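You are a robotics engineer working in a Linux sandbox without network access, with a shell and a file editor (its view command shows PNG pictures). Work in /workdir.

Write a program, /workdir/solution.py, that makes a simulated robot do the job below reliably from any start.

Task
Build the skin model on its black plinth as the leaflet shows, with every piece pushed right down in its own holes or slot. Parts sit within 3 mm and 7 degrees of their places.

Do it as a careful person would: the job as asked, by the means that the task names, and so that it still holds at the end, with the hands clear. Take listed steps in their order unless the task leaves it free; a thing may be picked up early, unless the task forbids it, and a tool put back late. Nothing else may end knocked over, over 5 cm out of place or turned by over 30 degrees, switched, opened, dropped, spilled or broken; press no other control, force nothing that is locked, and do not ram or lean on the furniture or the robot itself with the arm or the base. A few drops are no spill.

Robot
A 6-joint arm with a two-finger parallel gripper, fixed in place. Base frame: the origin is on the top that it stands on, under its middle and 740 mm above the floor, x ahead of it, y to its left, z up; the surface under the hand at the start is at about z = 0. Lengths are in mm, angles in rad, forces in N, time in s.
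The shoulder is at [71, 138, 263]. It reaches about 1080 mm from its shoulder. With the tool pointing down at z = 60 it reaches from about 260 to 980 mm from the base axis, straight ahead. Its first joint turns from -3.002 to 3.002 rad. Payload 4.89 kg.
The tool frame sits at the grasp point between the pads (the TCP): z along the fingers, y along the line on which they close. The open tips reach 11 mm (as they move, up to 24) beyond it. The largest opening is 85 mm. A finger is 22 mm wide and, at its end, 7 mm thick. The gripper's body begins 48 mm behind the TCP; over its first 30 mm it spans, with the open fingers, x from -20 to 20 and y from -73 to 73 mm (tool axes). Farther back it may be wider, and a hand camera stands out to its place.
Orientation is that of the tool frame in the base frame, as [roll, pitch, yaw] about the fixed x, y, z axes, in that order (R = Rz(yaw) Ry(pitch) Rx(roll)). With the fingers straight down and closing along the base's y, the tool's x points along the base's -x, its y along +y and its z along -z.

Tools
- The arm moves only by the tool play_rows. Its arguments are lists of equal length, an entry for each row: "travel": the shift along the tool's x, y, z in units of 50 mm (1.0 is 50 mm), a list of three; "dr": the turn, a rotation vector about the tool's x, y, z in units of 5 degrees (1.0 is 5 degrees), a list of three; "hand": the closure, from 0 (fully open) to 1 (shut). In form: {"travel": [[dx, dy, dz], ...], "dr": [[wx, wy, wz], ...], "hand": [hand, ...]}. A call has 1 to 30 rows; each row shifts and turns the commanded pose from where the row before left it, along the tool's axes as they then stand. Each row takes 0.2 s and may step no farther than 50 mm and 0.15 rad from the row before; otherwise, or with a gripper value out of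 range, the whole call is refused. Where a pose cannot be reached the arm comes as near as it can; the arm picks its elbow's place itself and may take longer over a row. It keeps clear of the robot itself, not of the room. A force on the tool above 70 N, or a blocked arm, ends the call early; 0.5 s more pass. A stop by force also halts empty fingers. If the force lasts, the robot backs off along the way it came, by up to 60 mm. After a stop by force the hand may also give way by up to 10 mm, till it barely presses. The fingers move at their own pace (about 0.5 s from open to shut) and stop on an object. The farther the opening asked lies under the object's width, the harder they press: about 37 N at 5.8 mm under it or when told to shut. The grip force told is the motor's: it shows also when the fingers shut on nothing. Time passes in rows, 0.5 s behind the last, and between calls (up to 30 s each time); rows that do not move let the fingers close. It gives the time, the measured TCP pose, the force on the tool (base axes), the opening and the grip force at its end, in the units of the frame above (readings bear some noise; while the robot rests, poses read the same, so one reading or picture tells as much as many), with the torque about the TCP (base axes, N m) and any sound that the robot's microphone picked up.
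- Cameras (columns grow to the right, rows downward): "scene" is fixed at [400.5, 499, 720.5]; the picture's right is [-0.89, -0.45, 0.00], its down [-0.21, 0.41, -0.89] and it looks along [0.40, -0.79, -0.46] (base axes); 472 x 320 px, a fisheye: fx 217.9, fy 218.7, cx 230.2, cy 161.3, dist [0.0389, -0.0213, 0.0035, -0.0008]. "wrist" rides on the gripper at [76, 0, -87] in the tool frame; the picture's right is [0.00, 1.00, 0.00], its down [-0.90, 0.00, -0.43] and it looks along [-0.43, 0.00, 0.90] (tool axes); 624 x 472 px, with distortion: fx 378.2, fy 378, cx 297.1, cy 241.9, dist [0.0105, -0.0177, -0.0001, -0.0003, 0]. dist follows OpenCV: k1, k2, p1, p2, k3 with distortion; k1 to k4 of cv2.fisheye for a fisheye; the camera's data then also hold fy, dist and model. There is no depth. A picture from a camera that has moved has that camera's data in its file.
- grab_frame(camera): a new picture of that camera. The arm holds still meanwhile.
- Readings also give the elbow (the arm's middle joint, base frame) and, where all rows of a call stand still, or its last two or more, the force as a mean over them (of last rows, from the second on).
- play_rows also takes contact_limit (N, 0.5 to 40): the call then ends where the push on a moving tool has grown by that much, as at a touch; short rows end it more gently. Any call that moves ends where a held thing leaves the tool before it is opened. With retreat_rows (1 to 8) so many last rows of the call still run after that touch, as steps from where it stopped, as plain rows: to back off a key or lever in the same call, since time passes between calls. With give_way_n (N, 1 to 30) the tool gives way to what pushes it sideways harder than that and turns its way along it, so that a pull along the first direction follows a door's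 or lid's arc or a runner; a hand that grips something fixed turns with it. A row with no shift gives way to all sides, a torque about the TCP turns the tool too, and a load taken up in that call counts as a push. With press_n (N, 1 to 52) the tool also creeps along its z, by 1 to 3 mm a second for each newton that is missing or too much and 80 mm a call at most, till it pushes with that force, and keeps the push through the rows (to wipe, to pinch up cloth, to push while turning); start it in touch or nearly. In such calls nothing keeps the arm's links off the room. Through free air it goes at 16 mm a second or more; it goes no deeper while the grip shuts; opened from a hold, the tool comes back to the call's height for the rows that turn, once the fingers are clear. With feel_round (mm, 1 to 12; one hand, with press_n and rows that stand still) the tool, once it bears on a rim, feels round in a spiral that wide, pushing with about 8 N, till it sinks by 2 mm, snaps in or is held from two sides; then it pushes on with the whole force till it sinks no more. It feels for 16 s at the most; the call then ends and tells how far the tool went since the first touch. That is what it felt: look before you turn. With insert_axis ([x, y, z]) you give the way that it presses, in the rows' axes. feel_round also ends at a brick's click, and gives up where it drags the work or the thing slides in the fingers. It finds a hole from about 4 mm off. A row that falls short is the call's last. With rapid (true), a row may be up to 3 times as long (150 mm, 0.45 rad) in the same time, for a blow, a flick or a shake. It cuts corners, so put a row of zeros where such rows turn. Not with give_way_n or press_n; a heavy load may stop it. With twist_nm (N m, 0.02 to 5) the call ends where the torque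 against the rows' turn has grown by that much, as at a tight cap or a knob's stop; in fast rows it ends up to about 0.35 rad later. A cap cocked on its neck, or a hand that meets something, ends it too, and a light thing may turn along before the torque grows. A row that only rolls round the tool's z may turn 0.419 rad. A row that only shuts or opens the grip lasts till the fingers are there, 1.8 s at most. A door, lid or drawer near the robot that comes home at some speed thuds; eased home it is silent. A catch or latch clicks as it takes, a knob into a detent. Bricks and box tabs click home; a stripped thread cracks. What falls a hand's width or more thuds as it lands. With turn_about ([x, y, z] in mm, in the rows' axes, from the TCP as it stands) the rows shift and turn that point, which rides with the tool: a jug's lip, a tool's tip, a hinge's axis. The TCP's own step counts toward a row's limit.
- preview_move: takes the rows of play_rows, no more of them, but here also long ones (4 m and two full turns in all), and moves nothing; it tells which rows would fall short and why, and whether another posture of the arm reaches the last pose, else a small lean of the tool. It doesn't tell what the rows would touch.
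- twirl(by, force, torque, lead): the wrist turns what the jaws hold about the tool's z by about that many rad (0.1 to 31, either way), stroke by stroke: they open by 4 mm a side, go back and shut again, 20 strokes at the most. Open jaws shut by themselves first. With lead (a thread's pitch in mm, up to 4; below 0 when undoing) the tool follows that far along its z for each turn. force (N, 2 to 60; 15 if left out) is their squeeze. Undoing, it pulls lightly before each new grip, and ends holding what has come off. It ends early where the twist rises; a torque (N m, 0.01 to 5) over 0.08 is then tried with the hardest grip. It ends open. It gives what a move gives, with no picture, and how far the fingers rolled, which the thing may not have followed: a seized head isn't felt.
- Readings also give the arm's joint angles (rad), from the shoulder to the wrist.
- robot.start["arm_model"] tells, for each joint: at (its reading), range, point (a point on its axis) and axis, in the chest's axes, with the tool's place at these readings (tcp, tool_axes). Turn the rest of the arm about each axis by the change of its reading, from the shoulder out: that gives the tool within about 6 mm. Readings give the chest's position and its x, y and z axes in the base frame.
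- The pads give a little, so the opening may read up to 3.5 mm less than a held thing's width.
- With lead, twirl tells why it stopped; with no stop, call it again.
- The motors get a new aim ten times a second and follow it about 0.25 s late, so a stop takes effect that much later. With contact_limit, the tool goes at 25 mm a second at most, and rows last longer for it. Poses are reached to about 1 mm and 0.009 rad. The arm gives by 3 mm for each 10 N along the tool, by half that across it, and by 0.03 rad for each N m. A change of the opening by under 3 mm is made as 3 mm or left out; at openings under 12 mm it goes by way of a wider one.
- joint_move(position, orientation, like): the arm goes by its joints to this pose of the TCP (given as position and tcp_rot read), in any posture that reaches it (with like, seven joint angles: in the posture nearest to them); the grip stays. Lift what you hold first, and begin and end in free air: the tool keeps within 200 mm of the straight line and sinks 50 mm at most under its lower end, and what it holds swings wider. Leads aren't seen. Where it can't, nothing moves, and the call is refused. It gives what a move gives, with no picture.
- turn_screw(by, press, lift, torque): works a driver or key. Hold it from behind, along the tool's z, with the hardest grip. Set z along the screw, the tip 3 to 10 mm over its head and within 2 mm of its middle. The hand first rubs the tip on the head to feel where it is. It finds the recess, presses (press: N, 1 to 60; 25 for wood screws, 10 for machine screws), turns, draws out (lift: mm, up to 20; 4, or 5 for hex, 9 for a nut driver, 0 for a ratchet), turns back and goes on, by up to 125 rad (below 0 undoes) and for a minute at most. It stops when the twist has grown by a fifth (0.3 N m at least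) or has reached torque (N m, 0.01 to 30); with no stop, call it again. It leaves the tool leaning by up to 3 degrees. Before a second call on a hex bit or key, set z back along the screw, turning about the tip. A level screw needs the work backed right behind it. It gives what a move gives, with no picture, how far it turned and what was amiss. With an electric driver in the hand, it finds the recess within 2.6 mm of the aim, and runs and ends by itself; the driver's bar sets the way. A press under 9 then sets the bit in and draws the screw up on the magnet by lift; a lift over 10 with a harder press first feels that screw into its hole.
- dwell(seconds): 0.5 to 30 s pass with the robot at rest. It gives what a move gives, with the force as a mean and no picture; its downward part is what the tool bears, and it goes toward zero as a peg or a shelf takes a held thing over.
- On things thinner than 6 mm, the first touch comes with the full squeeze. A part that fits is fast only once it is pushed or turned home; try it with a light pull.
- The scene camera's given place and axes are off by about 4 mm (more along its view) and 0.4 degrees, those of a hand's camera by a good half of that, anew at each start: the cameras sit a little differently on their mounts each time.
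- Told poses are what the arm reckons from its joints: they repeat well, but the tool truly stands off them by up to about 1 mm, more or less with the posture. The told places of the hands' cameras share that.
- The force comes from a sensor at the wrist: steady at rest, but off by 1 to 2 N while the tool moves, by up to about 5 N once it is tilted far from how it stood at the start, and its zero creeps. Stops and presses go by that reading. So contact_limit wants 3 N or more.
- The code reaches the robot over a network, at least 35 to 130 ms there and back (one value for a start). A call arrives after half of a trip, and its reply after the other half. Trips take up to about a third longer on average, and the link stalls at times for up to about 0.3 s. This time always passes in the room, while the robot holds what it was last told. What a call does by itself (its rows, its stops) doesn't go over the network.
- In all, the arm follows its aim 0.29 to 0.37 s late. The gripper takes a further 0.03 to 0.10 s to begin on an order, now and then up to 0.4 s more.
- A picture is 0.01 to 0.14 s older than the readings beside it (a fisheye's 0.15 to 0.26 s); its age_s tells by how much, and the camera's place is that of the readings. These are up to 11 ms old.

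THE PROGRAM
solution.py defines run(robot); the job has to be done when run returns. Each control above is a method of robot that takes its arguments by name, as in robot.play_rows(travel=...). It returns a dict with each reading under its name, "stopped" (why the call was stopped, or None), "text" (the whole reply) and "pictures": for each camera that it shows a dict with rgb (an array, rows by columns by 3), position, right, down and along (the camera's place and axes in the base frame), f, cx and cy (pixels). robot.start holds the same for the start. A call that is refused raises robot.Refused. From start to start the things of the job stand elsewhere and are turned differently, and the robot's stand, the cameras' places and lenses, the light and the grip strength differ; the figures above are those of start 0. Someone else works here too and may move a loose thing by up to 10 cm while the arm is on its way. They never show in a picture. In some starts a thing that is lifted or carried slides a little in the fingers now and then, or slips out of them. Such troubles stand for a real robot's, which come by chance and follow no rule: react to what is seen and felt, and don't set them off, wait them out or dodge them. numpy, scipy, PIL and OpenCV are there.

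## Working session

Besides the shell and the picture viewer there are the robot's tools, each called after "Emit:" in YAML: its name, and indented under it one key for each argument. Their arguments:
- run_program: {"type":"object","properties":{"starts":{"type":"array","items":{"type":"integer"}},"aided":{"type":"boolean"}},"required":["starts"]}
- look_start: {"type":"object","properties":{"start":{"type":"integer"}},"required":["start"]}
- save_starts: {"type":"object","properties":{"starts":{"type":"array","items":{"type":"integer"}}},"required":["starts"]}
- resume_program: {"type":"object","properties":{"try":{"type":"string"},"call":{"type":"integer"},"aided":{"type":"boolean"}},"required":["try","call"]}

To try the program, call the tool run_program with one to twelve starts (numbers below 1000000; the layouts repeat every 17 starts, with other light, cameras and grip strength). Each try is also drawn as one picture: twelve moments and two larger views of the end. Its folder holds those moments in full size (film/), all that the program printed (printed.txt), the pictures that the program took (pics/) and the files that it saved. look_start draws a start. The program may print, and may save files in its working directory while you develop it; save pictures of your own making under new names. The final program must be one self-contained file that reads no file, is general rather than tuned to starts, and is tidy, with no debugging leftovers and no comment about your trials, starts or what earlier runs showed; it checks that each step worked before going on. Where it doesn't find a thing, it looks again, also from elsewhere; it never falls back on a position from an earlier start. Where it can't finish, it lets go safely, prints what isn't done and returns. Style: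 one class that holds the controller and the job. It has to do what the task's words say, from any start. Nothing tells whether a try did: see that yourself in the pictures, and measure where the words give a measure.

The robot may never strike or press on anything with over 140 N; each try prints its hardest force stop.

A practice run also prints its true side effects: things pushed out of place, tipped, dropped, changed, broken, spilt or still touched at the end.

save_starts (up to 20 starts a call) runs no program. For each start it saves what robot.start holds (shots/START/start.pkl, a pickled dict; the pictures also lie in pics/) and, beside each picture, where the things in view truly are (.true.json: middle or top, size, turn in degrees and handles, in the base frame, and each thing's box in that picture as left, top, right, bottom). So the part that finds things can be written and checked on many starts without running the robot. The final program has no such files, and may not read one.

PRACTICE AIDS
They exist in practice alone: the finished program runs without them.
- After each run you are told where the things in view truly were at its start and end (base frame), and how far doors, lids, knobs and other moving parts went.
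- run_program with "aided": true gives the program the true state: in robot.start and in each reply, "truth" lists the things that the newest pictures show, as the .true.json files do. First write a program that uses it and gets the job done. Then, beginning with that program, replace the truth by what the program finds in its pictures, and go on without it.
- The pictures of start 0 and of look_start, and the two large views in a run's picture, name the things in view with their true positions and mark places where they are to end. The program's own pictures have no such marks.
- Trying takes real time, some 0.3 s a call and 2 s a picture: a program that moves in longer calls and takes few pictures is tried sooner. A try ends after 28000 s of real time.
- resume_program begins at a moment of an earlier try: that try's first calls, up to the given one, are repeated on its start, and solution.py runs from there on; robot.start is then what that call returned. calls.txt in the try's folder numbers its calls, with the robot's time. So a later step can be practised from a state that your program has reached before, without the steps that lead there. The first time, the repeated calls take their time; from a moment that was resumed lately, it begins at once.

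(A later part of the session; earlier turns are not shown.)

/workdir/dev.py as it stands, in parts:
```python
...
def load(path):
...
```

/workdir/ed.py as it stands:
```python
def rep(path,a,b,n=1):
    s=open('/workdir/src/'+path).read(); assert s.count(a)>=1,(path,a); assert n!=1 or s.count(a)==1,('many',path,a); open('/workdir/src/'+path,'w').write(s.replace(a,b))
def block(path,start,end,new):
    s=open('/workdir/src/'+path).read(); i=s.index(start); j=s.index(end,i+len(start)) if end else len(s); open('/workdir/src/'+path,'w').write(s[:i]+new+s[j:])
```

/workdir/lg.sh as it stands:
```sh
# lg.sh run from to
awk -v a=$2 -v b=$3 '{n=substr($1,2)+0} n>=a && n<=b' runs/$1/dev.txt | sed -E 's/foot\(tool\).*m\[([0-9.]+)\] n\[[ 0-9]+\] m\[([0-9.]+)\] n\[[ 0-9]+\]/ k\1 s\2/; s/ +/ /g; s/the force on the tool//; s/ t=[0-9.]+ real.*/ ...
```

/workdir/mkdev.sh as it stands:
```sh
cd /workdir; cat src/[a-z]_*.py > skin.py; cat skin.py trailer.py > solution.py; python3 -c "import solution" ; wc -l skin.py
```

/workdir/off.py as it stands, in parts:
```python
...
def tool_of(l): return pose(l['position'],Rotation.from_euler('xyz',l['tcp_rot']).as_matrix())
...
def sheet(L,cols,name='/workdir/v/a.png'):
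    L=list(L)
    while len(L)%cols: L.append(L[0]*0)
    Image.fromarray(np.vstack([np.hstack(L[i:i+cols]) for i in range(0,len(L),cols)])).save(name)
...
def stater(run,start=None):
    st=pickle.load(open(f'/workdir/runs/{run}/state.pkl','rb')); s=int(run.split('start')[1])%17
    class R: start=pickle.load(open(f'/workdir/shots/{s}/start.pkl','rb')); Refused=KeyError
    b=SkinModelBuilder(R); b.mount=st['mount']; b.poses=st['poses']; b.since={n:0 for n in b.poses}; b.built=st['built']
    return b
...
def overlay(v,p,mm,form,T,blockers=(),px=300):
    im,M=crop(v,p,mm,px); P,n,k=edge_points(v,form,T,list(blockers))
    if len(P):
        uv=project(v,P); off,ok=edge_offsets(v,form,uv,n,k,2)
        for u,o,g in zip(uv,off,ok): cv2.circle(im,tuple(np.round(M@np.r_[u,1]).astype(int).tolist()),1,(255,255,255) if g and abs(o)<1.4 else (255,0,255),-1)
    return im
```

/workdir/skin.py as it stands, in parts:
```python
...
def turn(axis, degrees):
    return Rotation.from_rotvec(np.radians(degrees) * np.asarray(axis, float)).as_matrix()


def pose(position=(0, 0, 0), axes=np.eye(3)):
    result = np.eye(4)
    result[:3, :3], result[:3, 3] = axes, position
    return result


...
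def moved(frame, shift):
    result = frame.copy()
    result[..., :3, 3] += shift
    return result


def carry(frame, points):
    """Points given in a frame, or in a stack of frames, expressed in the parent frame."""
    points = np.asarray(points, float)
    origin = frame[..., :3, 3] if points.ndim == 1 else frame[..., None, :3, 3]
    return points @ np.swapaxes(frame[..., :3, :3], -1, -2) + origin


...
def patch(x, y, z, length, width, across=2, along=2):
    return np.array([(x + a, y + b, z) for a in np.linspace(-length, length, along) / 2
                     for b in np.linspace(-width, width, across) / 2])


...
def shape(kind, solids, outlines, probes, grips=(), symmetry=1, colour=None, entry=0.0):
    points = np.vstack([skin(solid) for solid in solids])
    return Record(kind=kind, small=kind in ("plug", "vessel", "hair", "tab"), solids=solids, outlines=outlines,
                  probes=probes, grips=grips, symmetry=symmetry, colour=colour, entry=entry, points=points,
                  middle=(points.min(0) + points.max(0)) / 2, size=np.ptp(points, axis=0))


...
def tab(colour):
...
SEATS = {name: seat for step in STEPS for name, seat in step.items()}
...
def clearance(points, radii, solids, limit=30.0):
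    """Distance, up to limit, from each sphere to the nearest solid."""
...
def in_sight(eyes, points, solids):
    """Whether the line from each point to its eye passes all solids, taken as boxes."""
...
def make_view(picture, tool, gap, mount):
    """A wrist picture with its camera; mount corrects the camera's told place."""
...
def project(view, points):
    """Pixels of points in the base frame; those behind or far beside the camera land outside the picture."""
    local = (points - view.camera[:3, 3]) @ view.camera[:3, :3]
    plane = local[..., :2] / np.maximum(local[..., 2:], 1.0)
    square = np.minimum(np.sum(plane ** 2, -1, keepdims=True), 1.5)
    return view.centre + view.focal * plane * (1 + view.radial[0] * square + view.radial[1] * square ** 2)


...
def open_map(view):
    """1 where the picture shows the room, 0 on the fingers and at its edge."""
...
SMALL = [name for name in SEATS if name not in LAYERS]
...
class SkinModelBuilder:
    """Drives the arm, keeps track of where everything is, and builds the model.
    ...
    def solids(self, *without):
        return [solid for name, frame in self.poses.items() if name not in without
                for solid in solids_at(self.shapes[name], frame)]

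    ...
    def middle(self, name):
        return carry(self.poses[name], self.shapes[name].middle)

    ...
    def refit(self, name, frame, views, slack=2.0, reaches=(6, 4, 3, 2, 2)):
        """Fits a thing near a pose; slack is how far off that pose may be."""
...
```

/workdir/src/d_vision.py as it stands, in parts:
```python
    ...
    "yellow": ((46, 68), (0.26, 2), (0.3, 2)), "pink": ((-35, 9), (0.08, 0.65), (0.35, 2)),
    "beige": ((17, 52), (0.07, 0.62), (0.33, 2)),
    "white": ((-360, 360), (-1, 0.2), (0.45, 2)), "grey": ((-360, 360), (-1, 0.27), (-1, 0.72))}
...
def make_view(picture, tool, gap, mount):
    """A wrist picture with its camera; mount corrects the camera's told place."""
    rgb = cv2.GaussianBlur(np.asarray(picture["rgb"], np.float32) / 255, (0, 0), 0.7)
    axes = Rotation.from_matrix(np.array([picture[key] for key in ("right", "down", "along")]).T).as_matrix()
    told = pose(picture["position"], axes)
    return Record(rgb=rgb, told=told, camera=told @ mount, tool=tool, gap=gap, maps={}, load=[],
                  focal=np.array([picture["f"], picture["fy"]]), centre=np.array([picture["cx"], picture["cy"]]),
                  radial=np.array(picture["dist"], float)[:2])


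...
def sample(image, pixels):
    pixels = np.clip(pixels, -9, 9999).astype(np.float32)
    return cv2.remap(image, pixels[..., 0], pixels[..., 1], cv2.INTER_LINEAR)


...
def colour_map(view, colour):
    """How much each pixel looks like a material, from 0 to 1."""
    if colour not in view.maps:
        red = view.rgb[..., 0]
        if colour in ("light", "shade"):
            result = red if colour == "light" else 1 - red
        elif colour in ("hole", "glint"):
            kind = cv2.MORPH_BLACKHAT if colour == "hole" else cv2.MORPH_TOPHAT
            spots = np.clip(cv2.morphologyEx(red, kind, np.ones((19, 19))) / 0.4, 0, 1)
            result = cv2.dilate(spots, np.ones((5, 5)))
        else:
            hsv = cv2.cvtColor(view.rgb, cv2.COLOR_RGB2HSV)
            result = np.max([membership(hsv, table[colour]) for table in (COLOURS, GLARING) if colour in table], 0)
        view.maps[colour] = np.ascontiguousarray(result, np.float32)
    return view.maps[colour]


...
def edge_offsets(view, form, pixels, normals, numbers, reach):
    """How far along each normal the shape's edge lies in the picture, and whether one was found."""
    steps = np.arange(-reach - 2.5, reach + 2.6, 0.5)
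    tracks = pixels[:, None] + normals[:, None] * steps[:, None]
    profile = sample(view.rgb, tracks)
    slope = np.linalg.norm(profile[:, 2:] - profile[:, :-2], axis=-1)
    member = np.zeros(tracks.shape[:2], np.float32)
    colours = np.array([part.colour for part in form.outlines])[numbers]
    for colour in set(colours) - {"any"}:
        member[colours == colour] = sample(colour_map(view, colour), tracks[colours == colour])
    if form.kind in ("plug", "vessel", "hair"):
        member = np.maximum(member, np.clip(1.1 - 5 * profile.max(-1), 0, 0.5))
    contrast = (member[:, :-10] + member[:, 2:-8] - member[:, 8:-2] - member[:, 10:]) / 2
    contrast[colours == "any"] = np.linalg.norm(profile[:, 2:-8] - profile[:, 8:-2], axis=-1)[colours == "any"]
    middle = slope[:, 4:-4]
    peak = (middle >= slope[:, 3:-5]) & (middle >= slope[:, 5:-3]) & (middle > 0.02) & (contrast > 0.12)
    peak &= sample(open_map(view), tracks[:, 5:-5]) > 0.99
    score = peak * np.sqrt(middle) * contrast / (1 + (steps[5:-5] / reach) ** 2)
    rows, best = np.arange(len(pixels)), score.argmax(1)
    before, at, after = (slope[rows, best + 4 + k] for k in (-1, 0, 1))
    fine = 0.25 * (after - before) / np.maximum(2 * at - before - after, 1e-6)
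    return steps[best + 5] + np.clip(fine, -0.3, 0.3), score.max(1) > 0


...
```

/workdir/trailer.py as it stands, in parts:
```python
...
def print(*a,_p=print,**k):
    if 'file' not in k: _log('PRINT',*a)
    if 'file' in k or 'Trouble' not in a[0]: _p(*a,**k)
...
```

View /workdir/start0/pics/000_scene.png

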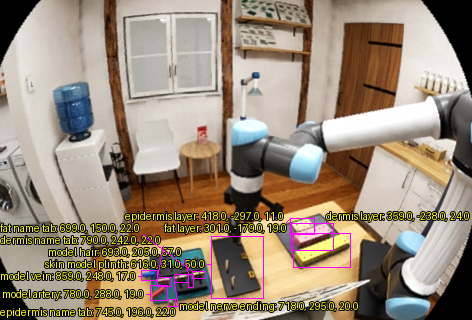

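```bash
cd /workdir; cat off.py dev.py ed.py mkhook.py; ls runs | tr '\n' ' '; ls v | tr '\n' ' '; du -sh runs; df -h . | tail -1; free -m
```

```text
from skin import *
import pickle,time
from PIL import Image
np.set_printoptions(suppress=True,linewidth=200,precision=2)
def tool_of(l): return pose(l['position'],Rotation.from_euler('xyz',l['tcp_rot']).as_matrix())
def views_of(run,mount=np.eye(4)):
    log=pickle.load(open(f'/workdir/runs/{run}/log.pkl','rb'))
    return [make_view(l['pic'],tool_of(l['last']),l['last']['finger_gap'],mount) for l in log],log
def draw(view,items,scale=2,crop=None,size=110,blockers=()):
    im=cv2.resize((255*view.rgb**0.75).astype(np.uint8),None,fx=scale,fy=scale,interpolation=cv2.INTER_CUBIC)
    e=cv2.resize(open_map(view),None,fx=scale,fy=scale); im[(e>.2)&(e<.8)]=(0,120,255)
    for form,T in items:
        P,n,k=edge_points(view,form,T,list(blockers))
        if len(P)<1: continue
        uv=project(view,P); off,ok=edge_offsets(view,form,uv,n,k,2)
        for u,o,g in zip(uv,off,ok): cv2.circle(im,tuple(np.round((u+.5)*scale-.5).astype(int).tolist()),1,(255,255,255) if g and abs(o)<1.4 else (255,0,255),-1)
    if crop is not None:
        c=(project(view,np.array(crop,float))*scale).astype(int); s=size*scale//2
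        im=np.pad(im,((2*s,2*s),(2*s,2*s),(0,0))); c=np.clip(c,-s,[624*scale+s,472*scale+s])+2*s; im=im[c[1]-s:c[1]+s,c[0]-s:c[0]+s]
    return im[::-1,::-1]
def sheet(L,cols,name='/workdir/v/a.png'):
    L=list(L)
    while len(L)%cols: L.append(L[0]*0)
    Image.fromarray(np.vstack([np.hstack(L[i:i+cols]) for i in range(0,len(L),cols)])).save(name)
def desc(form,T): return f"{np.round(carry(T,form.middle),1)} yaw {heading(T):.1f} tilt {angle_between(T[:3,2],Z):.1f}"
import json
def truth_of(s):
    out=[]
    for c in ('scene','wrist'):
        T=json.load(open(f'/workdir/shots/{s}/pics/000_{c}.true.json'))
        T=T if isinstance(T,list) else T['things']
        out+=[t for t in T if not any(o['name']==t['name'] and np.allclose(o['centre'],t['centre'],atol=3) for o in out)]
    return out
import dev
def run_views(run):
    L=dev.load('/workdir/runs/'+run); st=pickle.load(open(f'/workdir/runs/{run}/state.pkl','rb')); V=[]; last=L[0][2]
    for i,(n,kw,o) in enumerate(L):
        if n=='grab_frame':
            if kw['camera']=='wrist':
                v=make_view(o['pictures']['wrist'],tool_of(last),last['finger_gap'],st['mount']); v.call=i; v.truth=o.get('truth'); V.append(v)
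        elif isinstance(o,dict) and 'position' in o: last=o
    return V,st,L
TN={'skin model plinth':'plinth','skin model leaflet':'leaflet','model artery':'artery','model vein':'vein','model mole':'mole','model oil gland':'oil gland','model sweat gland':'sweat gland','model nerve ending':'nerve ending','epidermis name tab':'epidermis tab','dermis name tab':'dermis tab','fat name tab':'fat tab'}
def latest_truth(L,upto=None):
    T={}
    for n,kw,o in L[:upto]:
        if isinstance(o,dict) and o.get('truth') and n in('start','grab_frame'):
            hairs=[t for t in o['truth'] if t['name']=='model hair']
            for t in o['truth']:
                if t['name']!='model hair': T[TN.get(t['name'],t['name'])]=t
            if len(hairs)==3 or 'hairs' not in T: T['hairs']=hairs
    return T
def builder(run,upto=None):
    V,st,L=run_views(run)
    class R: start=L[0][2]
    b=SkinModelBuilder(R); b.views=[v for v in V if upto is None or v.call<=upto]; b.mount=st['mount']; b.poses=st['poses']; b.since={n:0 for n in b.poses}; b.built=st['built']
    return b,L
def stater(run,start=None):
    st=pickle.load(open(f'/workdir/runs/{run}/state.pkl','rb')); s=int(run.split('start')[1])%17
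    class R: start=pickle.load(open(f'/workdir/shots/{s}/start.pkl','rb')); Refused=KeyError
    b=SkinModelBuilder(R); b.mount=st['mount']; b.poses=st['poses']; b.since={n:0 for n in b.poses}; b.built=st['built']
    return b
def plan_png(b,centre,size=260,extra=(),path='/workdir/v/a.png',px=640):
    im=np.full((px,px,3),255,np.uint8); k=px/size
    S=[(s,(0,0,0)) for s in b.solids()]+[(s,(255,0,0)) for s in extra]
    for s,c in S:
        P=skin(s,6)[:,:2]-centre[:2]; uv=np.c_[px/2-P[:,1]*k,px/2-P[:,0]*k].astype(np.int32)
        cv2.polylines(im,[cv2.convexHull(uv)],True,c,1)
    for n in b.poses:
        p=b.middle(n)[:2]-centre[:2]; cv2.putText(im,n[:8],(int(px/2-p[1]*k),int(px/2-p[0]*k)),0,.4,(0,0,255))
    if path: Image.fromarray(im).save(path)
    return im
def crop(v,p,mm,px=300,gam=.75):
    p=np.array(p,float); c=project(v,p); k=v.focal[0]/((p-v.camera[:3,3])@v.camera[:3,2]); s=px/(mm*k)
    up=project(v,p+5*Z)-c; a=np.degrees(np.arctan2(up[0],-up[1]))
    M=cv2.getRotationMatrix2D(tuple(c.tolist()),a,s); M[:,2]+=px/2-c
    return cv2.warpAffine((255*rgb_of(v)**gam).astype(np.uint8),M,(px,px),flags=cv2.INTER_CUBIC),M
def rgb_of(v): return v.rgb if hasattr(v,'rgb') else picture(v)
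def overlay(v,p,mm,form,T,blockers=(),px=300):
    im,M=crop(v,p,mm,px); P,n,k=edge_points(v,form,T,list(blockers))
    if len(P):
        uv=project(v,P); off,ok=edge_offsets(v,form,uv,n,k,2)
        for u,o,g in zip(uv,off,ok): cv2.circle(im,tuple(np.round(M@np.r_[u,1]).astype(int).tolist()),1,(255,255,255) if g and abs(o)<1.4 else (255,0,255),-1)
    return im
import pickle, time, numpy as np
class Rec:
    def __init__(s, robot):
        s.r=robot; s.start=robot.start; s.Refused=robot.Refused; s.f=open('calls.pkl','wb'); pickle.dump(('start',{},robot.start),s.f); s.n=0
    def __getattr__(s,name):
        def call(**kw):
            s.n+=1
            try: out=getattr(s.r,name)(**kw)
            except s.Refused as e:
                pickle.dump((name,kw,str(e)),s.f); raise
            pickle.dump((name,kw,out),s.f); s.f.flush(); return out
        return call
def load(path):
    import glob
    L=[]
    for p in sorted(glob.glob(path+'/calls*.pkl')):
        with open(p,'rb') as f:
            while True:
                try: L.append(pickle.load(f))
                except EOFError: break
    return L
def rep(path,a,b,n=1):
    s=open('/workdir/src/'+path).read(); assert s.count(a)>=1,(path,a); assert n!=1 or s.count(a)==1,('many',path,a); open('/workdir/src/'+path,'w').write(s.replace(a,b))
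def block(path,start,end,new):
    s=open('/workdir/src/'+path).read(); i=s.index(start); j=s.index(end,i+len(start)) if end else len(s); open('/workdir/src/'+path,'w').write(s[:i]+new+s[j:])
import os,sys
os.system('cd /workdir; sh mkdev.sh')
body=''.join('    '+l for l in open(sys.argv[1]))
open('/workdir/solution.py','a').write(f'\ndef _hook(b):\n{body}\n_HOOK[0]=_hook\n')
002_start1 003_start3 004_start3 005_start3 006_start3 007_start4 008_start1 008_start15 008_start6 008_start8 009_start0 010_start0 011_start1 011_start2 011_start4 011_start5 011_start6 011_start8 012_start0 012_start2 012_start5 012_start7 013_start1 013_start10 013_start2 013_start3 013_start4 013_start5 013_start7 013_start9 014_start1 015_start1 016_start1 017_start2 018_start1 018_start11 018_start12 018_start13 018_start14 018_start15 018_start16 018_start4 018_start6 018_start8 a.png b.png c.png s.png w0.png w1.png 2.3G	runs
/dev/vda        252G  3.7G   78G   5% /
               total        used        free      shared  buff/cache   available
Mem:            3984         342        2492          13        1373        3642
Swap:              0           0           0
```

```bash
cd /workdir; cat > t29.py <<'E'
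from off import *
L=dev.load('runs/018_start15')
print([k for k in L[5][2].keys()] if L[5][0]=='play_rows' else L[5][0])
shown=0
for i,(n,kw,o) in enumerate(L):
    if n=='play_rows' and isinstance(o,dict):
        still=sum(1 for t,d in zip(kw['travel'][::-1],kw['dr'][::-1]) if np.abs(t).max()<1e-9 and np.abs(d).max()<1e-9)
        if still==len(kw['travel']) and shown<1: print(o['text']); print(o.keys()); shown+=1
E
python3 t29.py; grep -n "grasp artery" runs/018_start15/dev.txt | head; sh lg.sh 018_start15 125 150 170
```

```text
grab_frame
time_s: 78.5
position: [545.1, 163.6, 353.4]
tcp_rot: [2.538, -0.18, -1.829]
contact_force: [-1.9, -1.6, -1.1]
mean force: [-1.91, -1.42, -1.04]
moment: [0.18, -0.08, -0.08]
finger_gap: 40.6
gripper_force: 0.0
joint angles: [0.045, 0.396, 0.0, 1.297, 1.065, 1.541, -1.22]
elbow: [223.0, 14.0, 654.9]
joints allow a turn about the tool's z of: [4.189, -1.745]
chest position: [0.2, -0.1, 263.0]
chest axes: [[1.0, 0.0, 0.0], [0.0, 1.0, 0.0], [0.0, 0.0, 1.0]]
dict_keys(['stopped', 'text', 'time_s', 'position', 'tcp_rot', 'contact_force', 'mean force', 'moment', 'finger_gap', 'gripper_force', 'joint angles', 'elbow', "joints allow a turn about the tool's z of", 'chest position', 'chest axes', 'truth', 'pictures'])
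77:[138] grasp artery gap 53.8 lean 11 cost 1.2 tool [ 2.9  0.  38.1] yaw 180.0 tilt 170.0 (13s)
92:[164] grasp artery gap 53.8 lean 10 cost 1.2 tool [ 2.9  0.  38.1] yaw 180.0 tilt 170.0 (15s)
[125] confirm epidermis layer True v38 [576.5 72.3 94.9] yaw -91.7 tilt 0.0 d[-0.84 1.05 -0.58] r[-0.02 -0.17 0.05] m[0.83 0.78] n[174 172] 
[125] confirm plinth True v38 [552.7 -5. 49. ] yaw -91.7 tilt 0.0 d[-0.14 0.63 -0.68] r[ 0.01 -0.01 0.06] m[0.99 0.91] n[ 89 209] 
[125] height_over_seat epidermis layer 0.5 v38 mid [-0.4 0.5 0.5] ERR [ 1.5 0.3 -0.1] tilt 0/0
[129] confirm artery True v40 [916.8 166.6 19.5] yaw 136.4 tilt 0.0 d[-0.1 0.43 -0.84] r[-0. -0. 0.62] m[0.86 0.94] n[57 58] 
[129] height_over_seat artery inf v40 mid [-257.2 338.8 -31.1] ERR [ 0.8 -0.4 -0.5] tilt 0/8
[133] confirm artery True v41 [916.6 166.8 20.2] yaw 136.4 tilt 0.0 d[0.26 0.02 0.7 ] r[ 0. -0. 0.03] m[0.92 0.86 0.93] n[62 57 58] 
[136] settle [-0.25 -0.41 -0.37] [-0.28 -0.17 0.08] 
[137] lower left 0.4 F [0.5 0.4 0.1] 
[138] grasp artery gap 53.8 lean 11 cost 1.2 tool [ 2.9 0. 38.1] yaw 180.0 tilt 170.0 (13s)
[142] check_hold artery ERR [-0.2 -7. -0.7] tilt 0/39 -> ERR [-0.2 -5.5 -2.8] tilt 2/39 v42 gap 53.8 k0.03 s0.84 slid [ 0.7 -0.1 2.3] -1.8 
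[142] confirm fat layer True v42 [572.4 -6.3 34.3] yaw -91.8 tilt 0.0 d[ 0.11 -0.7 1. ] r[-0.01 0.01 -0.2 ] m[0.82] n[66] 
[144] settle [ 0.05 -0.15 -0.42] [-0.14 -0.11 0.05] 
[145] rows {'contact_limit': 6.0} z 84.2 F [-0.1, 0.5, 0.8] gap 53.8 | row 5:  changed by [ 0.1 0. -10.6]
[145] lower left 8.0 F [-0.1 0.5 0.8] (3s)
[146] rows {'press_n': 12, 'feel_round': 4} z 81.2 F [0.1, -3.6, 7.6] gap 53.8 | [-4.7 -0.6 -3. ]
[148] rows {'press_n': 20} z 75.4 F [-1.6, -5.3, 13.5] gap 53.8 | [ 0.4 -2.6 -5.5]
```

```bash
cd /workdir; cat > t29.py <<'E'
from off import *
import sys
for run in sys.argv[1:]:
    L=dev.load('runs/'+run)
    for i,(n,kw,o) in enumerate(L):
        if n=='play_rows' and isinstance(o,dict) and kw['hand'][0]==1 and L[i-1][0]=='play_rows' and L[i-1][1]['hand'][0]<1 and o['finger_gap']>5:
            s=''
            for k in range(i-3,i+4):
                if L[k][0]=='play_rows' and isinstance(L[k][2],dict):
                    q=L[k][2]; s+=f" {'*' if k==i else ''}{q['contact_force'][2]:.1f}"+(f"({q['mean force'][2]:.2f})" if 'mean force' in q else '')
            print(run[-2:],i,o['finger_gap'],s)
E
python3 t29.py 018_start15 018_start4 018_start12
```

```text
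15 61 56.2  -0.2 -0.7 -0.1 *-0.8(0.85) -3.5 -2.6
15 85 56.2  -0.3 -0.2 -0.2 *-0.4(0.58) -3.1 -2.3
15 111 56.2  -0.2 0.0 0.4 *0.2(0.26) -1.1 -1.0 -0.4
15 138 53.8  -0.1 -0.1 0.1 *2.7(1.99) -3.1 -0.5 -0.1
15 164 53.8  -0.4 -0.2 0.3 *0.0(0.19) -0.9 -0.1
15 188 53.8  0.0 0.2 0.1 *0.2(0.25) -0.4 -0.5 -0.1(-0.31)
t4 46 55.9  -0.4 -0.4 -0.1 *-0.4(0.53) -3.6 -2.8
t4 73 55.9  0.1 0.2 0.2 *3.8(0.61) -3.0 -1.9
t4 100 55.9  0.5 0.7 0.4 *0.9(0.66) -0.7 0.1
t4 126 54.0  0.5 0.9 0.7 *3.4(2.49) 0.5 1.0
t4 173 54.0  0.3 0.3 *0.2(0.43) 0.1 -0.1
t4 193 54.0  -2.4 -2.4 *-2.3(-2.15) -2.6 -0.3 -0.2
t4 218 16.8  0.1 0.5 *0.9(0.74) -0.7 0.1
t4 260 16.8  0.7 1.0 *1.3(1.21) 0.6 1.2
t4 284 16.8  0.5 0.3 *0.2(0.36) -0.4 0.2 0.2
t4 310 16.8  -0.9 -0.6 *-0.7(-0.42) -1.1 1.4
t4 337 7.9  0.5 0.2 0.5 *0.4(0.67) -0.1 0.2
t4 361 7.9  0.4 0.4 *1.0(0.80) -0.3 0.4 0.2
t4 387 7.9  0.4 0.4 -0.1 *0.5(0.20) -0.2 0.1
t4 413 46.1  -0.2 -0.1 *0.0(0.11) -1.1 -0.1 0.0
t4 440 46.1  0.2 0.1 *0.4(0.52) -0.4 0.6
t4 468 46.1  0.0 0.1 0.1 *-0.1(0.34) -0.5 0.2
12 82 56.0  0.9 0.7 *0.2(1.08) -2.8 -3.9 -3.5
12 118 56.0  0.3 0.2 0.5 *-0.3(1.54) -3.1 -2.7
12 146 56.0  -0.3 -0.1 0.5 *-0.2(-0.05) -1.6 -0.8 -0.5
12 174 54.0  -0.1 -0.4 *-0.5(0.05) -0.8 -0.6
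12 201 54.0  0.5 0.4 0.7 *0.5(0.57) -0.5 -1.4 -1.0
12 228 16.5  -0.2 -0.7 *-0.4(-0.07) -0.7 0.2
12 253 16.8  -0.2 -0.6 *0.0(-0.08) -0.9 -0.2 0.9
12 280 16.5  0.5 0.3 -0.1 *0.3(0.28) -0.6 0.2
12 305 16.5  0.3 -0.3 0.1 *0.3(0.19) -0.7 -0.6
12 332 8.0  0.0 0.1 0.1 *0.4(0.53) -0.5 -0.6 0.5
12 359 8.0  0.1 0.1 -0.3 *0.8(0.30) -0.5 -0.4 0.2
12 385 8.0  0.5 0.4 0.3 *-0.2(0.18) -0.5 0.3
12 411 46.0  -0.7 -1.0 -1.1 *-0.4(-0.36) -1.4 0.2
12 436 46.0  -0.2 -0.5 -0.3 *-0.3(-0.22) -0.9 -0.2
12 459 46.0  -0.1 -0.2 *0.1(-0.08) -0.9 -0.3
```

```bash
cd /workdir; for r in runs/018_* runs/013_*; do echo "== $r"; grep -E "PRINT|False" $r/dev.txt | cut -c1-90 | head -9; done
```

```text
== runs/018_start1
[252] confirm oil gland False v66 [ 322.2 -189.1   12.3] yaw 86.0 tilt 89.9 d[-0. -0.  0.]
[505] confirm epidermis tab False v129 [613.3 -24.6  35.3] yaw 126.7 tilt 1.9 d[0. 0. 0.] 
[523] PRINT Not done: epidermis tab.
== runs/018_start11
[458] confirm epidermis tab False v118 [ 500.7 -390.5   35.8] yaw -178.3 tilt 1.9 d[-0.  0
[461] PRINT Not done: epidermis tab.
== runs/018_start12
[29] confirm leaflet False v13 [335.7 232.1 132.4] yaw 43.1 tilt 0.0 d[0. 0. 0.] r[ 0. -0.
[502] PRINT The skin model is built.
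== runs/018_start13
[116] PRINT Trouble: the fingers missed the epidermis layer.
[120] confirm epidermis layer False v37 [ 393.1 -253.4   11.9] yaw 37.4 tilt 0.0 d[-0.  0.
[140] PRINT Trouble: the epidermis layer slipped out of the fingers.
[245] confirm epidermis layer False v68 [598.7 -62.2  95.6] yaw 124.7 tilt 0.0 d[-0. -0.  
[251] confirm epidermis layer False v71 [598.6 -61.7  95.8] yaw 124.4 tilt 0.0 d[-0. -0.  
[556] PRINT The skin model is built.
== runs/018_start14
== runs/018_start15
[190] PRINT Trouble: the vein slipped out of the fingers.
[197] search vein False  best 0.98 
[203] search vein False  best 0.03 
[209] search vein False  best 0.03 
[215] search vein False  best 0.03 
[221] search vein False  best 0.03 
[227] search vein False  best 0.09 
[233] search vein False  best 0.05 
[233] PRINT Trouble: the vein is nowhere to be seen.
== runs/018_start16
[445] PRINT The skin model is built.
== runs/018_start4
[156] confirm vein False v44 [879.9 288.3   6. ] yaw 141.9 tilt 81.0 d[-0.  0.  0.] r[ 0. 
[241] confirm oil gland False v66 [962.8 221.3  17.4] yaw 91.3 tilt 0.0 d[-0. -0.  0.] r[0
[241] PRINT Trouble: the oil gland is no longer where it was.
[249] confirm oil gland False v69 [962.7 221.3  17.7] yaw 91.3 tilt 0.0 d[ 0. -0.  0.] r[0
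[249] PRINT Trouble: the oil gland is no longer where it was.
[500] PRINT The skin model is built.
== runs/018_start6
[508] confirm fat layer False v124 [556.5 -21.   32.3] yaw 167.5 tilt 0.0 d[0. 0. 0.] r[-0
[584] PRINT The skin model is built.
== runs/018_start8
[171] confirm fat layer False v46 [546.   83.4  33.5] yaw -53.3 tilt 0.0 d[0. 0. 0.] r[ 0.
[175] confirm plinth False v48 [530.4  71.8  49.1] yaw -53.1 tilt 0.0 d[0. 0. 0.] r[-0.  0
[423] confirm epidermis tab False v107 [459.8  86.3  36.7] yaw -52.6 tilt 0.7 d[0. 0. 0.] 
[434] confirm epidermis tab False v112 [627.3 220.9  23.4] yaw 43.1 tilt 1.4 d[ 0.  0. -0.
[441] search epidermis tab False  best 0.62 
[447] search epidermis tab False  best 0.56 
[453] search epidermis tab False  best 0.27 
[459] search epidermis tab False  best 0.44 
[466] search epidermis tab False  best 0.37 
== runs/013_start1
[113] PRINT Trouble: the epidermis layer slipped out of the fingers.
[207] PRINT Trouble: the mole cannot be grasped where it lies.
[211] PRINT Trouble: the mole cannot be grasped where it lies.
[215] PRINT Trouble: the mole cannot be grasped where it lies.
[219] PRINT Trouble: the mole cannot be grasped where it lies.
[223] PRINT Trouble: the mole cannot be grasped where it lies.
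[227] PRINT Trouble: the mole cannot be grasped where it lies.
[231] PRINT Trouble: the mole cannot be grasped where it lies.
[234] PRINT Trouble: the mole cannot be grasped where it lies.
== runs/013_start10
[17] search fat layer False  best 0.36 
[468] PRINT The skin model is built.
== runs/013_start2
[486] confirm fat tab False v118 [664.6  96.9  33.9] yaw 82.2 tilt 1.9 d[-0. -0.  0.] r[-0
[496] confirm fat tab False v123 [644.5 102.3  19.7] yaw 83.2 tilt 73.0 d[0. 0. 0.] r[-0. 
[562] PRINT The skin model is built.
== runs/013_start3
[390] PRINT Trouble: the third hair does not go into its place.
[391] PRINT Trouble: the arm was stopped on its way.
[391] PRINT Trouble: the third hair could not be put in.
[392] PRINT Trouble: the arm was stopped on its way.
[413] PRINT Not done: third hair, epidermis tab, dermis tab, fat tab.
== runs/013_start4
[142] PRINT Trouble: the vein cannot be grasped where it lies.
[146] PRINT Trouble: the vein cannot be grasped where it lies.
[150] PRINT Trouble: the vein cannot be grasped where it lies.
[154] PRINT Trouble: the vein cannot be grasped where it lies.
[158] PRINT Trouble: the vein cannot be grasped where it lies.
[162] PRINT Trouble: the vein cannot be grasped where it lies.
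[166] PRINT Trouble: the vein cannot be grasped where it lies.
[169] PRINT Trouble: the vein cannot be grasped where it lies.
[169] PRINT Trouble: the vein could not be put in.
== runs/013_start5
[25] search oil gland False  best 0.34 (4s)
[368] PRINT Trouble: the second hair does not go into its place.
[380] confirm second hair False v92 [ 341.  -197.6   56. ] yaw 90.1 tilt 4.0 d[-0. -0.  0.
[387] search second hair False  best 0.37 
[393] search second hair False  best 0.52 
[399] search second hair False  best 0.69 
[405] search second hair False  best 0.28 
[413] confirm second hair False v107 [ 156.  -186.2  104.6] yaw -5.2 tilt 111.1 d[-0.  0. 
[422] confirm second hair False v110 [ 360.9 -190.8   57.6] yaw -154.7 tilt 64.4 d[ 0. -0.
== runs/013_start7
[260] confirm sweat gland False v71 [775.6  76.9  12.4] yaw 49.1 tilt 90.0 d[-0.  0. -0.] 
[260] PRINT Trouble: the sweat gland is no longer where it was.
[264] confirm sweat gland False v73 [775.6  76.9  12.4] yaw 49.1 tilt 90.0 d[-0.  0. -0.] 
[484] confirm epidermis tab False v126 [616.  -59.1  35.9] yaw -45.4 tilt 1.8 d[0. 0. 0.] 
[512] PRINT The skin model is built.
== runs/013_start9
[9] search leaflet False  best 0.31 
[11] search leaflet False  best 0.31 
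[13] search leaflet False  best 0.31 
[125] PRINT Trouble: the epidermis layer slipped out of the fingers.
[136] confirm epidermis layer False v43 [794.3 218.8  28.3] yaw -140.6 tilt 14.5 d[ 0. -0.
[143] search epidermis layer False  best 0.27 
[149] search epidermis layer False  best 0.17 
[155] search epidermis layer False  best 0.22 
[161] search epidermis layer False  best 0.39 
```

```bash
cd /workdir; sed -i 's/^def rgb_of(v).*/def rgb_of(v): return smooth(v)/; s/255\*view.rgb\*\*0.75/255*rgb_of(view)**0.75/' off.py
python3 - <<'E'
from ed import *
f='d_vision.py'
rep(f,'''    rgb = cv2.GaussianBlur(np.asarray(picture["rgb"], np.float32) / 255, (0, 0), 0.7)
''','')
rep(f,'''    return Record(rgb=rgb, told=told, camera=told @ mount, tool=tool, gap=gap, maps={}, load=[],
                  focal=np.array([picture["f"], picture["fy"]]), centre=np.array([picture["cx"], picture["cy"]]),
                  radial=np.array(picture["dist"], float)[:2])
''','''    return Record(rgb=np.array(picture["rgb"], np.uint8), told=told, camera=told @ mount, tool=tool, gap=gap,
                  focal=np.array([picture["f"], picture["fy"]]), centre=np.array([picture["cx"], picture["cy"]]),
                  radial=np.array(picture["dist"], float)[:2], maps={}, load=[])


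def smooth(view):
    """The picture without its grain, from 0 to 1."""
    if "smooth" not in view.maps:
        view.maps["smooth"] = cv2.GaussianBlur(view.rgb.astype(np.float32) / 255, (0, 0), 0.7)
    return view.maps["smooth"]
''')
rep(f,'red = view.rgb[..., 0]','red = smooth(view)[..., 0]')
rep(f,'cv2.cvtColor(view.rgb,','cv2.cvtColor(smooth(view),')
rep(f,'profile = sample(view.rgb, tracks)','profile = sample(smooth(view), tracks)')
E
sh mkdev.sh; grep -h "epidermis tab" runs/018_start{1,11,8}/dev.txt | grep confirm | sed -E 's/ +/ /g; s/d\[[^]]*\] r\[[^]]*\]//' | cut -c1-130
```

```text
1516 skin.py
[419] confirm epidermis tab True v107 [709.3 231.4 22.1] yaw 45.2 tilt 0.7  m[0.88 0.56 0.96 0.96] n[57 61 65 80] 
[422] confirm epidermis tab True v108 [709. 231.1 21.7] yaw 45.2 tilt 0.4  m[0.72 0.8 0.94 0.78] n[84 70 65 80] 
[444] confirm epidermis tab True v111 [613.2 -24.6 35.6] yaw 127.0 tilt 1.1  m[0.97 0.71] n[69 57] 
[499] confirm epidermis tab True v126 [613.1 -24.6 35.3] yaw 126.7 tilt 1.9  m[0.88 0.22 0.86] n[34 50 16] 
[505] confirm epidermis tab False v129 [613.3 -24.6 35.3] yaw 126.7 tilt 1.9  m[0. 0.88 0.08] n[16 34 34] 
[367] confirm epidermis tab True v94 [ 388.7 -135. 21.6] yaw 89.7 tilt 0.9  m[0.93 0.91 0.71 0.65] n[63 58 75 58] 
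[370] confirm epidermis tab True v95 [ 388.6 -135.1 21.4] yaw 89.2 tilt 1.3  m[0.63 0.73 0.94 0.89] n[83 73 57 63] 
[387] confirm epidermis tab True v98 [ 500.2 -389.7 37.3] yaw -179.8 tilt 3.0  m[0.93 0.68] n[70 55] 
[448] confirm epidermis tab True v113 [ 501.3 -390.8 38.2] yaw -178.5 tilt 1.7  m[1. 0.72 0. ] n[38 22 14] 
[452] confirm epidermis tab True v115 [ 500.7 -390.6 35.9] yaw -178.3 tilt 1.9  m[0.25 0.97 0.34 0.55 0.96] n[54 67 76 68 69] 
[458] confirm epidermis tab False v118 [ 500.7 -390.5 35.8] yaw -178.3 tilt 1.9  m[0.98 0.03 0.08] n[49 31 36] 
[398] confirm epidermis tab True v103 [674.2 266.8 21.7] yaw -135.1 tilt 0.8  m[0.82 0.71 0.97 0.78 0.97] n[54 59 77 70 20] 
[401] confirm epidermis tab True v104 [674.1 266.8 22. ] yaw -135.0 tilt 0.4  m[0.57 0.97 0.81 0.9 ] n[82 77 70 20] 
[423] confirm epidermis tab False v107 [459.8 86.3 36.7] yaw -52.6 tilt 0.7  m[0.83 0.05] n[59 58] 
[434] confirm epidermis tab False v112 [627.3 220.9 23.4] yaw 43.1 tilt 1.4  m[0.71 0.22] n[58 68] 
[482] confirm epidermis tab False v135 [627.3 220.9 23.4] yaw 43.1 tilt 1.4  m[0.17 0.06] n[40 66] 
[524] confirm epidermis tab False v155 [634.5 -61.9 15.4] yaw 39.0 tilt 9.2  m[0.12 0.21] n[42 71] 
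[571] confirm epidermis tab False v178 [ 979.5 -519.6 22.4] yaw 137.3 tilt 175.1  m[0.17 0. ] n[42 75] 
[621] confirm epidermis tab False v201 [ 979.5 -519.6 22.4] yaw 137.3 tilt 175.1  m[0.25 0. ] n[47 62] 
[671] confirm epidermis tab False v224 [ 979.5 -519.6 22.4] yaw 137.3 tilt 175.1  m[0.08 0. ] n[48 78] 
[720] confirm epidermis tab False v247 [ 979.5 -519.6 22.4] yaw 137.3 tilt 175.1  m[0.14 0. ] n[63 79] 
[750] confirm epidermis tab False v261 [ 619.5 -244. 17.4] yaw 18.6 tilt 53.5  m[0. 0.1] n[87 69] 
[785] confirm epidermis tab False v278 [163.4 -87.4 15.2] yaw 48.0 tilt 81.5  m[0.27 0.32] n[48 52] 
[831] confirm epidermis tab False v299 [157.6 -94.8 14.3] yaw 48.7 tilt 77.0  m[0.46 0.39] n[67 69] 
[877] confirm epidermis tab False v320 [157.6 -94.8 14.3] yaw 48.7 tilt 77.0  m[0.47 0.32] n[68 69] 
[923] confirm epidermis tab False v341 [157.6 -94.8 14.3] yaw 48.7 tilt 77.0  m[0.49 0.37] n[67 69] 
[969] confirm epidermis tab False v362 [157.6 -94.8 14.3] yaw 48.7 tilt 77.0  m[0.42 0.33] n[65 69] 
```

```bash
cd /workdir; cat > t30.py <<'E'
from off import *
ims=[]
for run,ids in (('018_start1',(127,128,129)),('018_start11',(116,117,118)),('018_start8',(106,107))):
    L=dev.load('runs/'+run); st=pickle.load(open(f'runs/{run}/states.pkl','rb')); k=max(st); 
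    V=[];last=L[0][2]
    for i,(n,kw,o) in enumerate(L):
        if n=='grab_frame': V.append((o,last,i))
        elif isinstance(o,dict) and 'position' in o: last=o
    for j in ids:
        o,last,i=V[j]; s=st[max(c for c in st if c<=i)]
        v=make_view(o['pictures']['wrist'],tool_of(last),last['finger_gap'],s['mount'])
        T=s['poses']['plinth']@pose(SEATS['epidermis tab'][1])
        ims.append(overlay(v,carry(T,(0,0,20)),90,tab('beige'),T,px=240))
    del L,V
sheet(ims,4)
E
rm -f v/a.png; python3 t30.py
```

```text
(no output)
```

View /workdir/v/a.png

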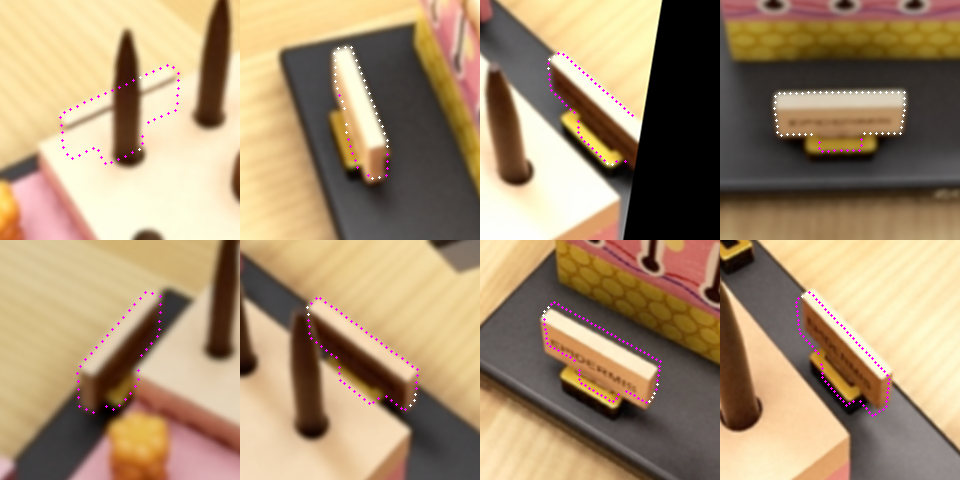

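```bash
cd /workdir; cat >> off.py <<'E'
def frames(run):
    """(call, view, state) for each picture, with the state at the last attempt before it"""
    L=dev.load('/workdir/runs/'+run); st=pickle.load(open(f'/workdir/runs/{run}/states.pkl','rb')); last=L[0][2]; out=[]
    mount=st[max(st)]['mount']
    for i,(n,kw,o) in enumerate(L):
        if n=='grab_frame':
            v=make_view(o['pictures']['wrist'],tool_of(last),last['finger_gap'],mount); v.call=i; v.truth=o.get('truth'); v.number=len(out); out.append(v)
        elif isinstance(o,dict) and 'position' in o: last=o
    return out,st,L[0][2]
def restore(st,call,start):
    class R: Refused=KeyError
    R.start=start; b=SkinModelBuilder(R); s=dict(st[max(c for c in st if c<=call)]); s.pop('step'); vars(b).update(s); b.poses=dict(b.poses); b.since=dict.fromkeys(b.poses,0); return b
E
cat > t31.py <<'E'
from off import *
import glob,sys
for run in sorted(glob.glob('runs/018_*')):
    run=run[5:]; V,st,s0=frames(run); c=[k for k in st if 'advance' in st[k]['step']][0]; b=restore(st,c,s0); S=b.solids()
    acc={k:[] for k in ('wood','layer','tabtop','tabside')}
    for v in V:
        if v.call>c or v.number<4: continue
        hsv=cv2.cvtColor(smooth(v),cv2.COLOR_RGB2HSV); eye=v.camera[:3,3]
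        g=patch(600,0,0,500,900,30,20); g=g[clearance(g,0,S)>25]
        T=b.poses['epidermis tab']
        for k,P in (('wood',g),('layer',carry(b.poses['epidermis layer'],patch(0,0,14.5,80,8,2,8))),('tabtop',carry(T,patch(0,0,36.5,36,0,1,8))),('tabside',carry(T,np.vstack([patch(0,0,z,36,7.5,2,4) for z in (19,32)])))):
            uv=project(v,P); ok=(sample(open_map(v),uv[None])[0]>.99)&in_sight(eye,P,S)
            if k.startswith('tab') and np.linalg.norm(eye-T[:3,3])>480: continue
            if ok.any(): acc[k].append(sample(hsv,uv[None])[0][ok])
        v.maps.clear()
    print(run[9:].ljust(2),' | '.join(k+' '+' '.join(f"{lo:.0f}-{hi:.0f}" for lo,hi in zip(*np.percentile(np.vstack(a)*(1,100,100),[15,85],axis=0))) for k,a in acc.items() if a))
E
python3 t31.py
```

```text
1  wood 25-49 32-84 58-100 | layer 54-60 9-18 100-100 | tabtop 58-63 4-12 100-100 | tabside 29-145 14-45 23-55
11 wood 26-41 14-83 48-82 | layer 34-41 20-26 90-96 | tabtop 36-50 13-25 81-91 | tabside 28-80 17-54 20-46
12 wood 23-36 41-87 50-91 | layer 29-32 30-35 90-100 | tabtop 29-38 19-26 94-100 | tabside 24-74 22-64 19-52
13 wood 25-57 26-83 67-100 | layer 59-61 7-15 100-100 | tabtop 57-89 1-9 100-100 | tabside 28-160 13-52 24-61
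14 wood 24-37 36-84 57-96 | layer 32-40 20-25 92-100 | tabtop 37-45 15-19 96-100 | tabside 23-94 16-55 24-54
15 wood 26-42 30-81 62-97 | layer 45-56 12-17 96-100 | tabtop 44-55 11-18 90-99 | tabside 26-84 16-54 24-60
16 wood 26-37 13-78 62-89 | layer 38-47 16-21 90-94 | tabtop 39-48 12-20 83-96 | tabside 25-85 19-55 19-39
4  wood 28-42 40-83 59-94 | layer 35-45 23-32 92-100 | tabtop 41-53 15-26 95-100 | tabside 30-146 24-61 19-45
6  wood 24-38 42-87 43-82 | layer 30-33 29-33 82-92 | tabtop 32-36 21-32 84-91 | tabside 26-68 20-59 19-46
8  wood 26-40 33-82 70-99 | layer 37-59 14-23 96-100 | tabtop 42-60 9-19 93-100 | tabside 26-32 42-57 27-46
```

```bash
cd /workdir; cat > t32.py <<'E'
# cache of single-view cases: (run, name, pose, view, blockers)
from off import *
import glob
cases=[]
for run in sorted(glob.glob('runs/018_*')):
    run=run[5:]; V,st,s0=frames(run); keys=sorted(st)
    if run[-2:] in('15',): continue
    for v in V:
        later=[k for k in keys if k>=v.call]; earlier=[k for k in keys if k<v.call]
        if not later or v.number<12: continue
        s=st[later[0]]; e=st[earlier[-1]]
        for n in SMALL:
            if n not in s['poses'] or (n in e['step'] and n not in s['built']): continue
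            if run.endswith('t8') and v.call>430: continue
            T=s['poses'][n]; m=T[:3,3]
            if np.linalg.norm(v.camera[:3,3]-m)<400 and np.all(np.abs(project(v,m)-v.centre)<.85*v.centre):
                cases.append((run,n,n in s['built'],s['poses'],v))
    print(run,len(cases))
pickle.dump(cases,open('cases.pkl','wb'))
E
python3 t32.py | tail -1; ls -la cases.pkl
cat > t33.py <<'E'
from off import *
import sys,collections
cases=pickle.load(open('cases.pkl','rb')); b=stater('018_start1'); b.built=[]
acc=collections.defaultdict(list); rng=np.random.default_rng(0)
for run,n,built,poses,v in cases:
    if len(sys.argv)>1 and sys.argv[1] not in n: continue
    b.poses=poses; r=b.refit(n,poses[n],[v]); 
    if r.seen>20:
        w=b.refit(n,moved(poses[n],turn(Z,rng.uniform(0,360))@X*30+10*Z),[v],5.0,(11,7,4,3,2,2))
        acc[n,built].append((r.match,np.linalg.norm(carry(r.pose,b.shapes[n].middle)-b.middle(n)),w.match if w.seen>20 else 0))
    v.maps.clear()
for k,a in sorted(acc.items()):
    a=np.array(a); print(k,len(a),'match',np.percentile(a[:,0],[5,15,50]),'shift',np.percentile(a[:,1],[50,90]),'false',np.percentile(a[:,2],[50,90]))
E
time python3 t33.py
```

```text
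018_start8 3248
-rw-r--r-- 1 agent agent 601382977 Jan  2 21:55 cases.pkl
('artery', False) 7 match [0.89 0.94 0.95] shift [0.78 2.69] false [0.   0.12]
('artery', True) 225 match [0.61 0.8  0.95] shift [1.26 2.99] false [0.06 0.37]
('dermis tab', False) 138 match [0.62 0.72 0.92] shift [1.18 2.2 ] false [0.   0.28]
('dermis tab', True) 80 match [0.54 0.67 0.85] shift [0.74 1.47] false [0.02 0.3 ]
('epidermis tab', False) 167 match [0.51 0.6  0.79] shift [1.06 2.39] false [0.   0.32]
('epidermis tab', True) 63 match [0.08 0.13 0.76] shift [0.86 2.32] false [0.11 0.43]
('fat tab', False) 207 match [0.61 0.69 0.84] shift [0.73 1.66] false [0.02 0.25]
('fat tab', True) 51 match [0.47 0.51 0.57] shift [0.58 1.45] false [0.11 0.27]
('first hair', False) 42 match [0.69 0.82 0.93] shift [1.43 2.34] false [0.12 0.59]
('first hair', True) 115 match [0.59 0.75 0.91] shift [1.33 1.99] false [0.1  0.46]
('mole', False) 25 match [0.71 0.87 0.96] shift [0.68 1.21] false [0.06 0.25]
('mole', True) 180 match [0.95 1.   1.  ] shift [0.94 1.88] false [0.06 0.23]
('nerve ending', False) 60 match [0.68 0.73 0.91] shift [1.67 2.6 ] false [0.01 0.23]
('nerve ending', True) 168 match [0.48 0.56 0.62] shift [0.95 2.02] false [0.   0.23]
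('oil gland', False) 37 match [0.52 0.67 0.77] shift [1.04 1.92] false [0.05 0.34]
('oil gland', True) 203 match [0.6  0.71 0.85] shift [1.08 2.15] false [0.06 0.24]
('second hair', False) 59 match [0.68 0.82 0.91] shift [1.56 2.72] false [0.14 0.68]
('second hair', True) 112 match [0.48 0.67 0.86] shift [1.21 2.12] false [0.16 0.45]
('sweat gland', False) 60 match [0.71 0.84 0.92] shift [0.75 1.68] false [0.05 0.24]
('sweat gland', True) 157 match [0.76 0.84 0.93] shift [0.74 1.87] false [0.   0.18]
('third hair', False) 110 match [0.72 0.82 0.91] shift [1.5  2.69] false [0.16 0.46]
('third hair', True) 105 match [0.69 0.77 0.92] shift [1.36 2.7 ] false [0.13 0.38]
('vein', False) 15 match [0.82 0.86 0.92] shift [0.96 1.83] false [0.06 0.3 ]
('vein', True) 177 match [0.79 0.86 0.96] shift [1.13 2.71] false [0.1 0.4]
real	1m25.762s
user	1m11.594s
sys	0m12.825s
```

```bash
cd /workdir; python3 - <<'E'
from ed import *
f='d_vision.py'
block(f,'    member = np.zeros(tracks','    middle = slope[:, 4:-4]','''    member = np.ones(tracks.shape[:2], np.float32)
    colours = np.array([part.colour for part in form.outlines])[numbers]
    for colour in set(colours) - {"any"}:
        member[colours == colour] = sample(colour_map(view, colour), tracks[colours == colour])
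    if form.kind in ("plug", "vessel", "hair"):
        member = np.maximum(member, np.clip(1.1 - 5 * profile.max(-1), 0, 0.5))
    inside, outside = (member[:, :-10] + member[:, 2:-8]) / 2, (member[:, 8:-2] + member[:, 10:]) / 2
    contrast = inside - outside
    if form.kind in ("layer", "tab"):
        change = np.linalg.norm(profile[:, 2:-8] - profile[:, 8:-2], axis=-1)
        contrast = np.where((colours == "shade")[:, None], contrast, np.maximum(contrast, inside * change))
''')
rep(f,'''    "beige": ((17, 52), (0.07, 0.62), (0.33, 2)),''','''    "beige": ((17, 52), (0.07, 0.8), (0.15, 2)),''')
E
sh mkdev.sh; python3 t33.py tab
cat > t34.py <<'E'
from off import *
import sys,collections
cases=pickle.load(open('cases.pkl','rb')); b=stater('018_start1'); b.built=[]; ims=[]
for name in sys.argv[1:]:
    C=[c for c in cases if c[1]==name and c[2]]; np.random.default_rng(1).shuffle(C); k=0
    for run,n,built,poses,v in C:
        b.poses=poses; r=b.refit(n,poses[n],[v])
        if r.seen>30 and r.match<.65:
            ims.append(overlay(v,b.middle(n),75,b.shapes[n],r.pose,b.solids(n),200)); k+=1
            if k==5: break
sheet(ims,5)
E
rm -f v/a.png; python3 t34.py "nerve ending" "fat tab" "epidermis tab"
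```

```text
1519 skin.py
('dermis tab', False) 138 match [0.62 0.72 0.92] shift [1.24 2.2 ] false [0.04 0.3 ]
('dermis tab', True) 80 match [0.58 0.68 0.86] shift [0.76 1.47] false [0.09 0.28]
('epidermis tab', False) 167 match [0.73 0.87 0.97] shift [1.24 2.42] false [0.08 0.4 ]
('epidermis tab', True) 63 match [0.71 0.77 0.94] shift [0.77 1.77] false [0.24 0.41]
('fat tab', False) 207 match [0.61 0.7  0.84] shift [0.73 1.67] false [0.01 0.26]
('fat tab', True) 51 match [0.5  0.51 0.57] shift [0.53 1.45] false [0.06 0.28]
```

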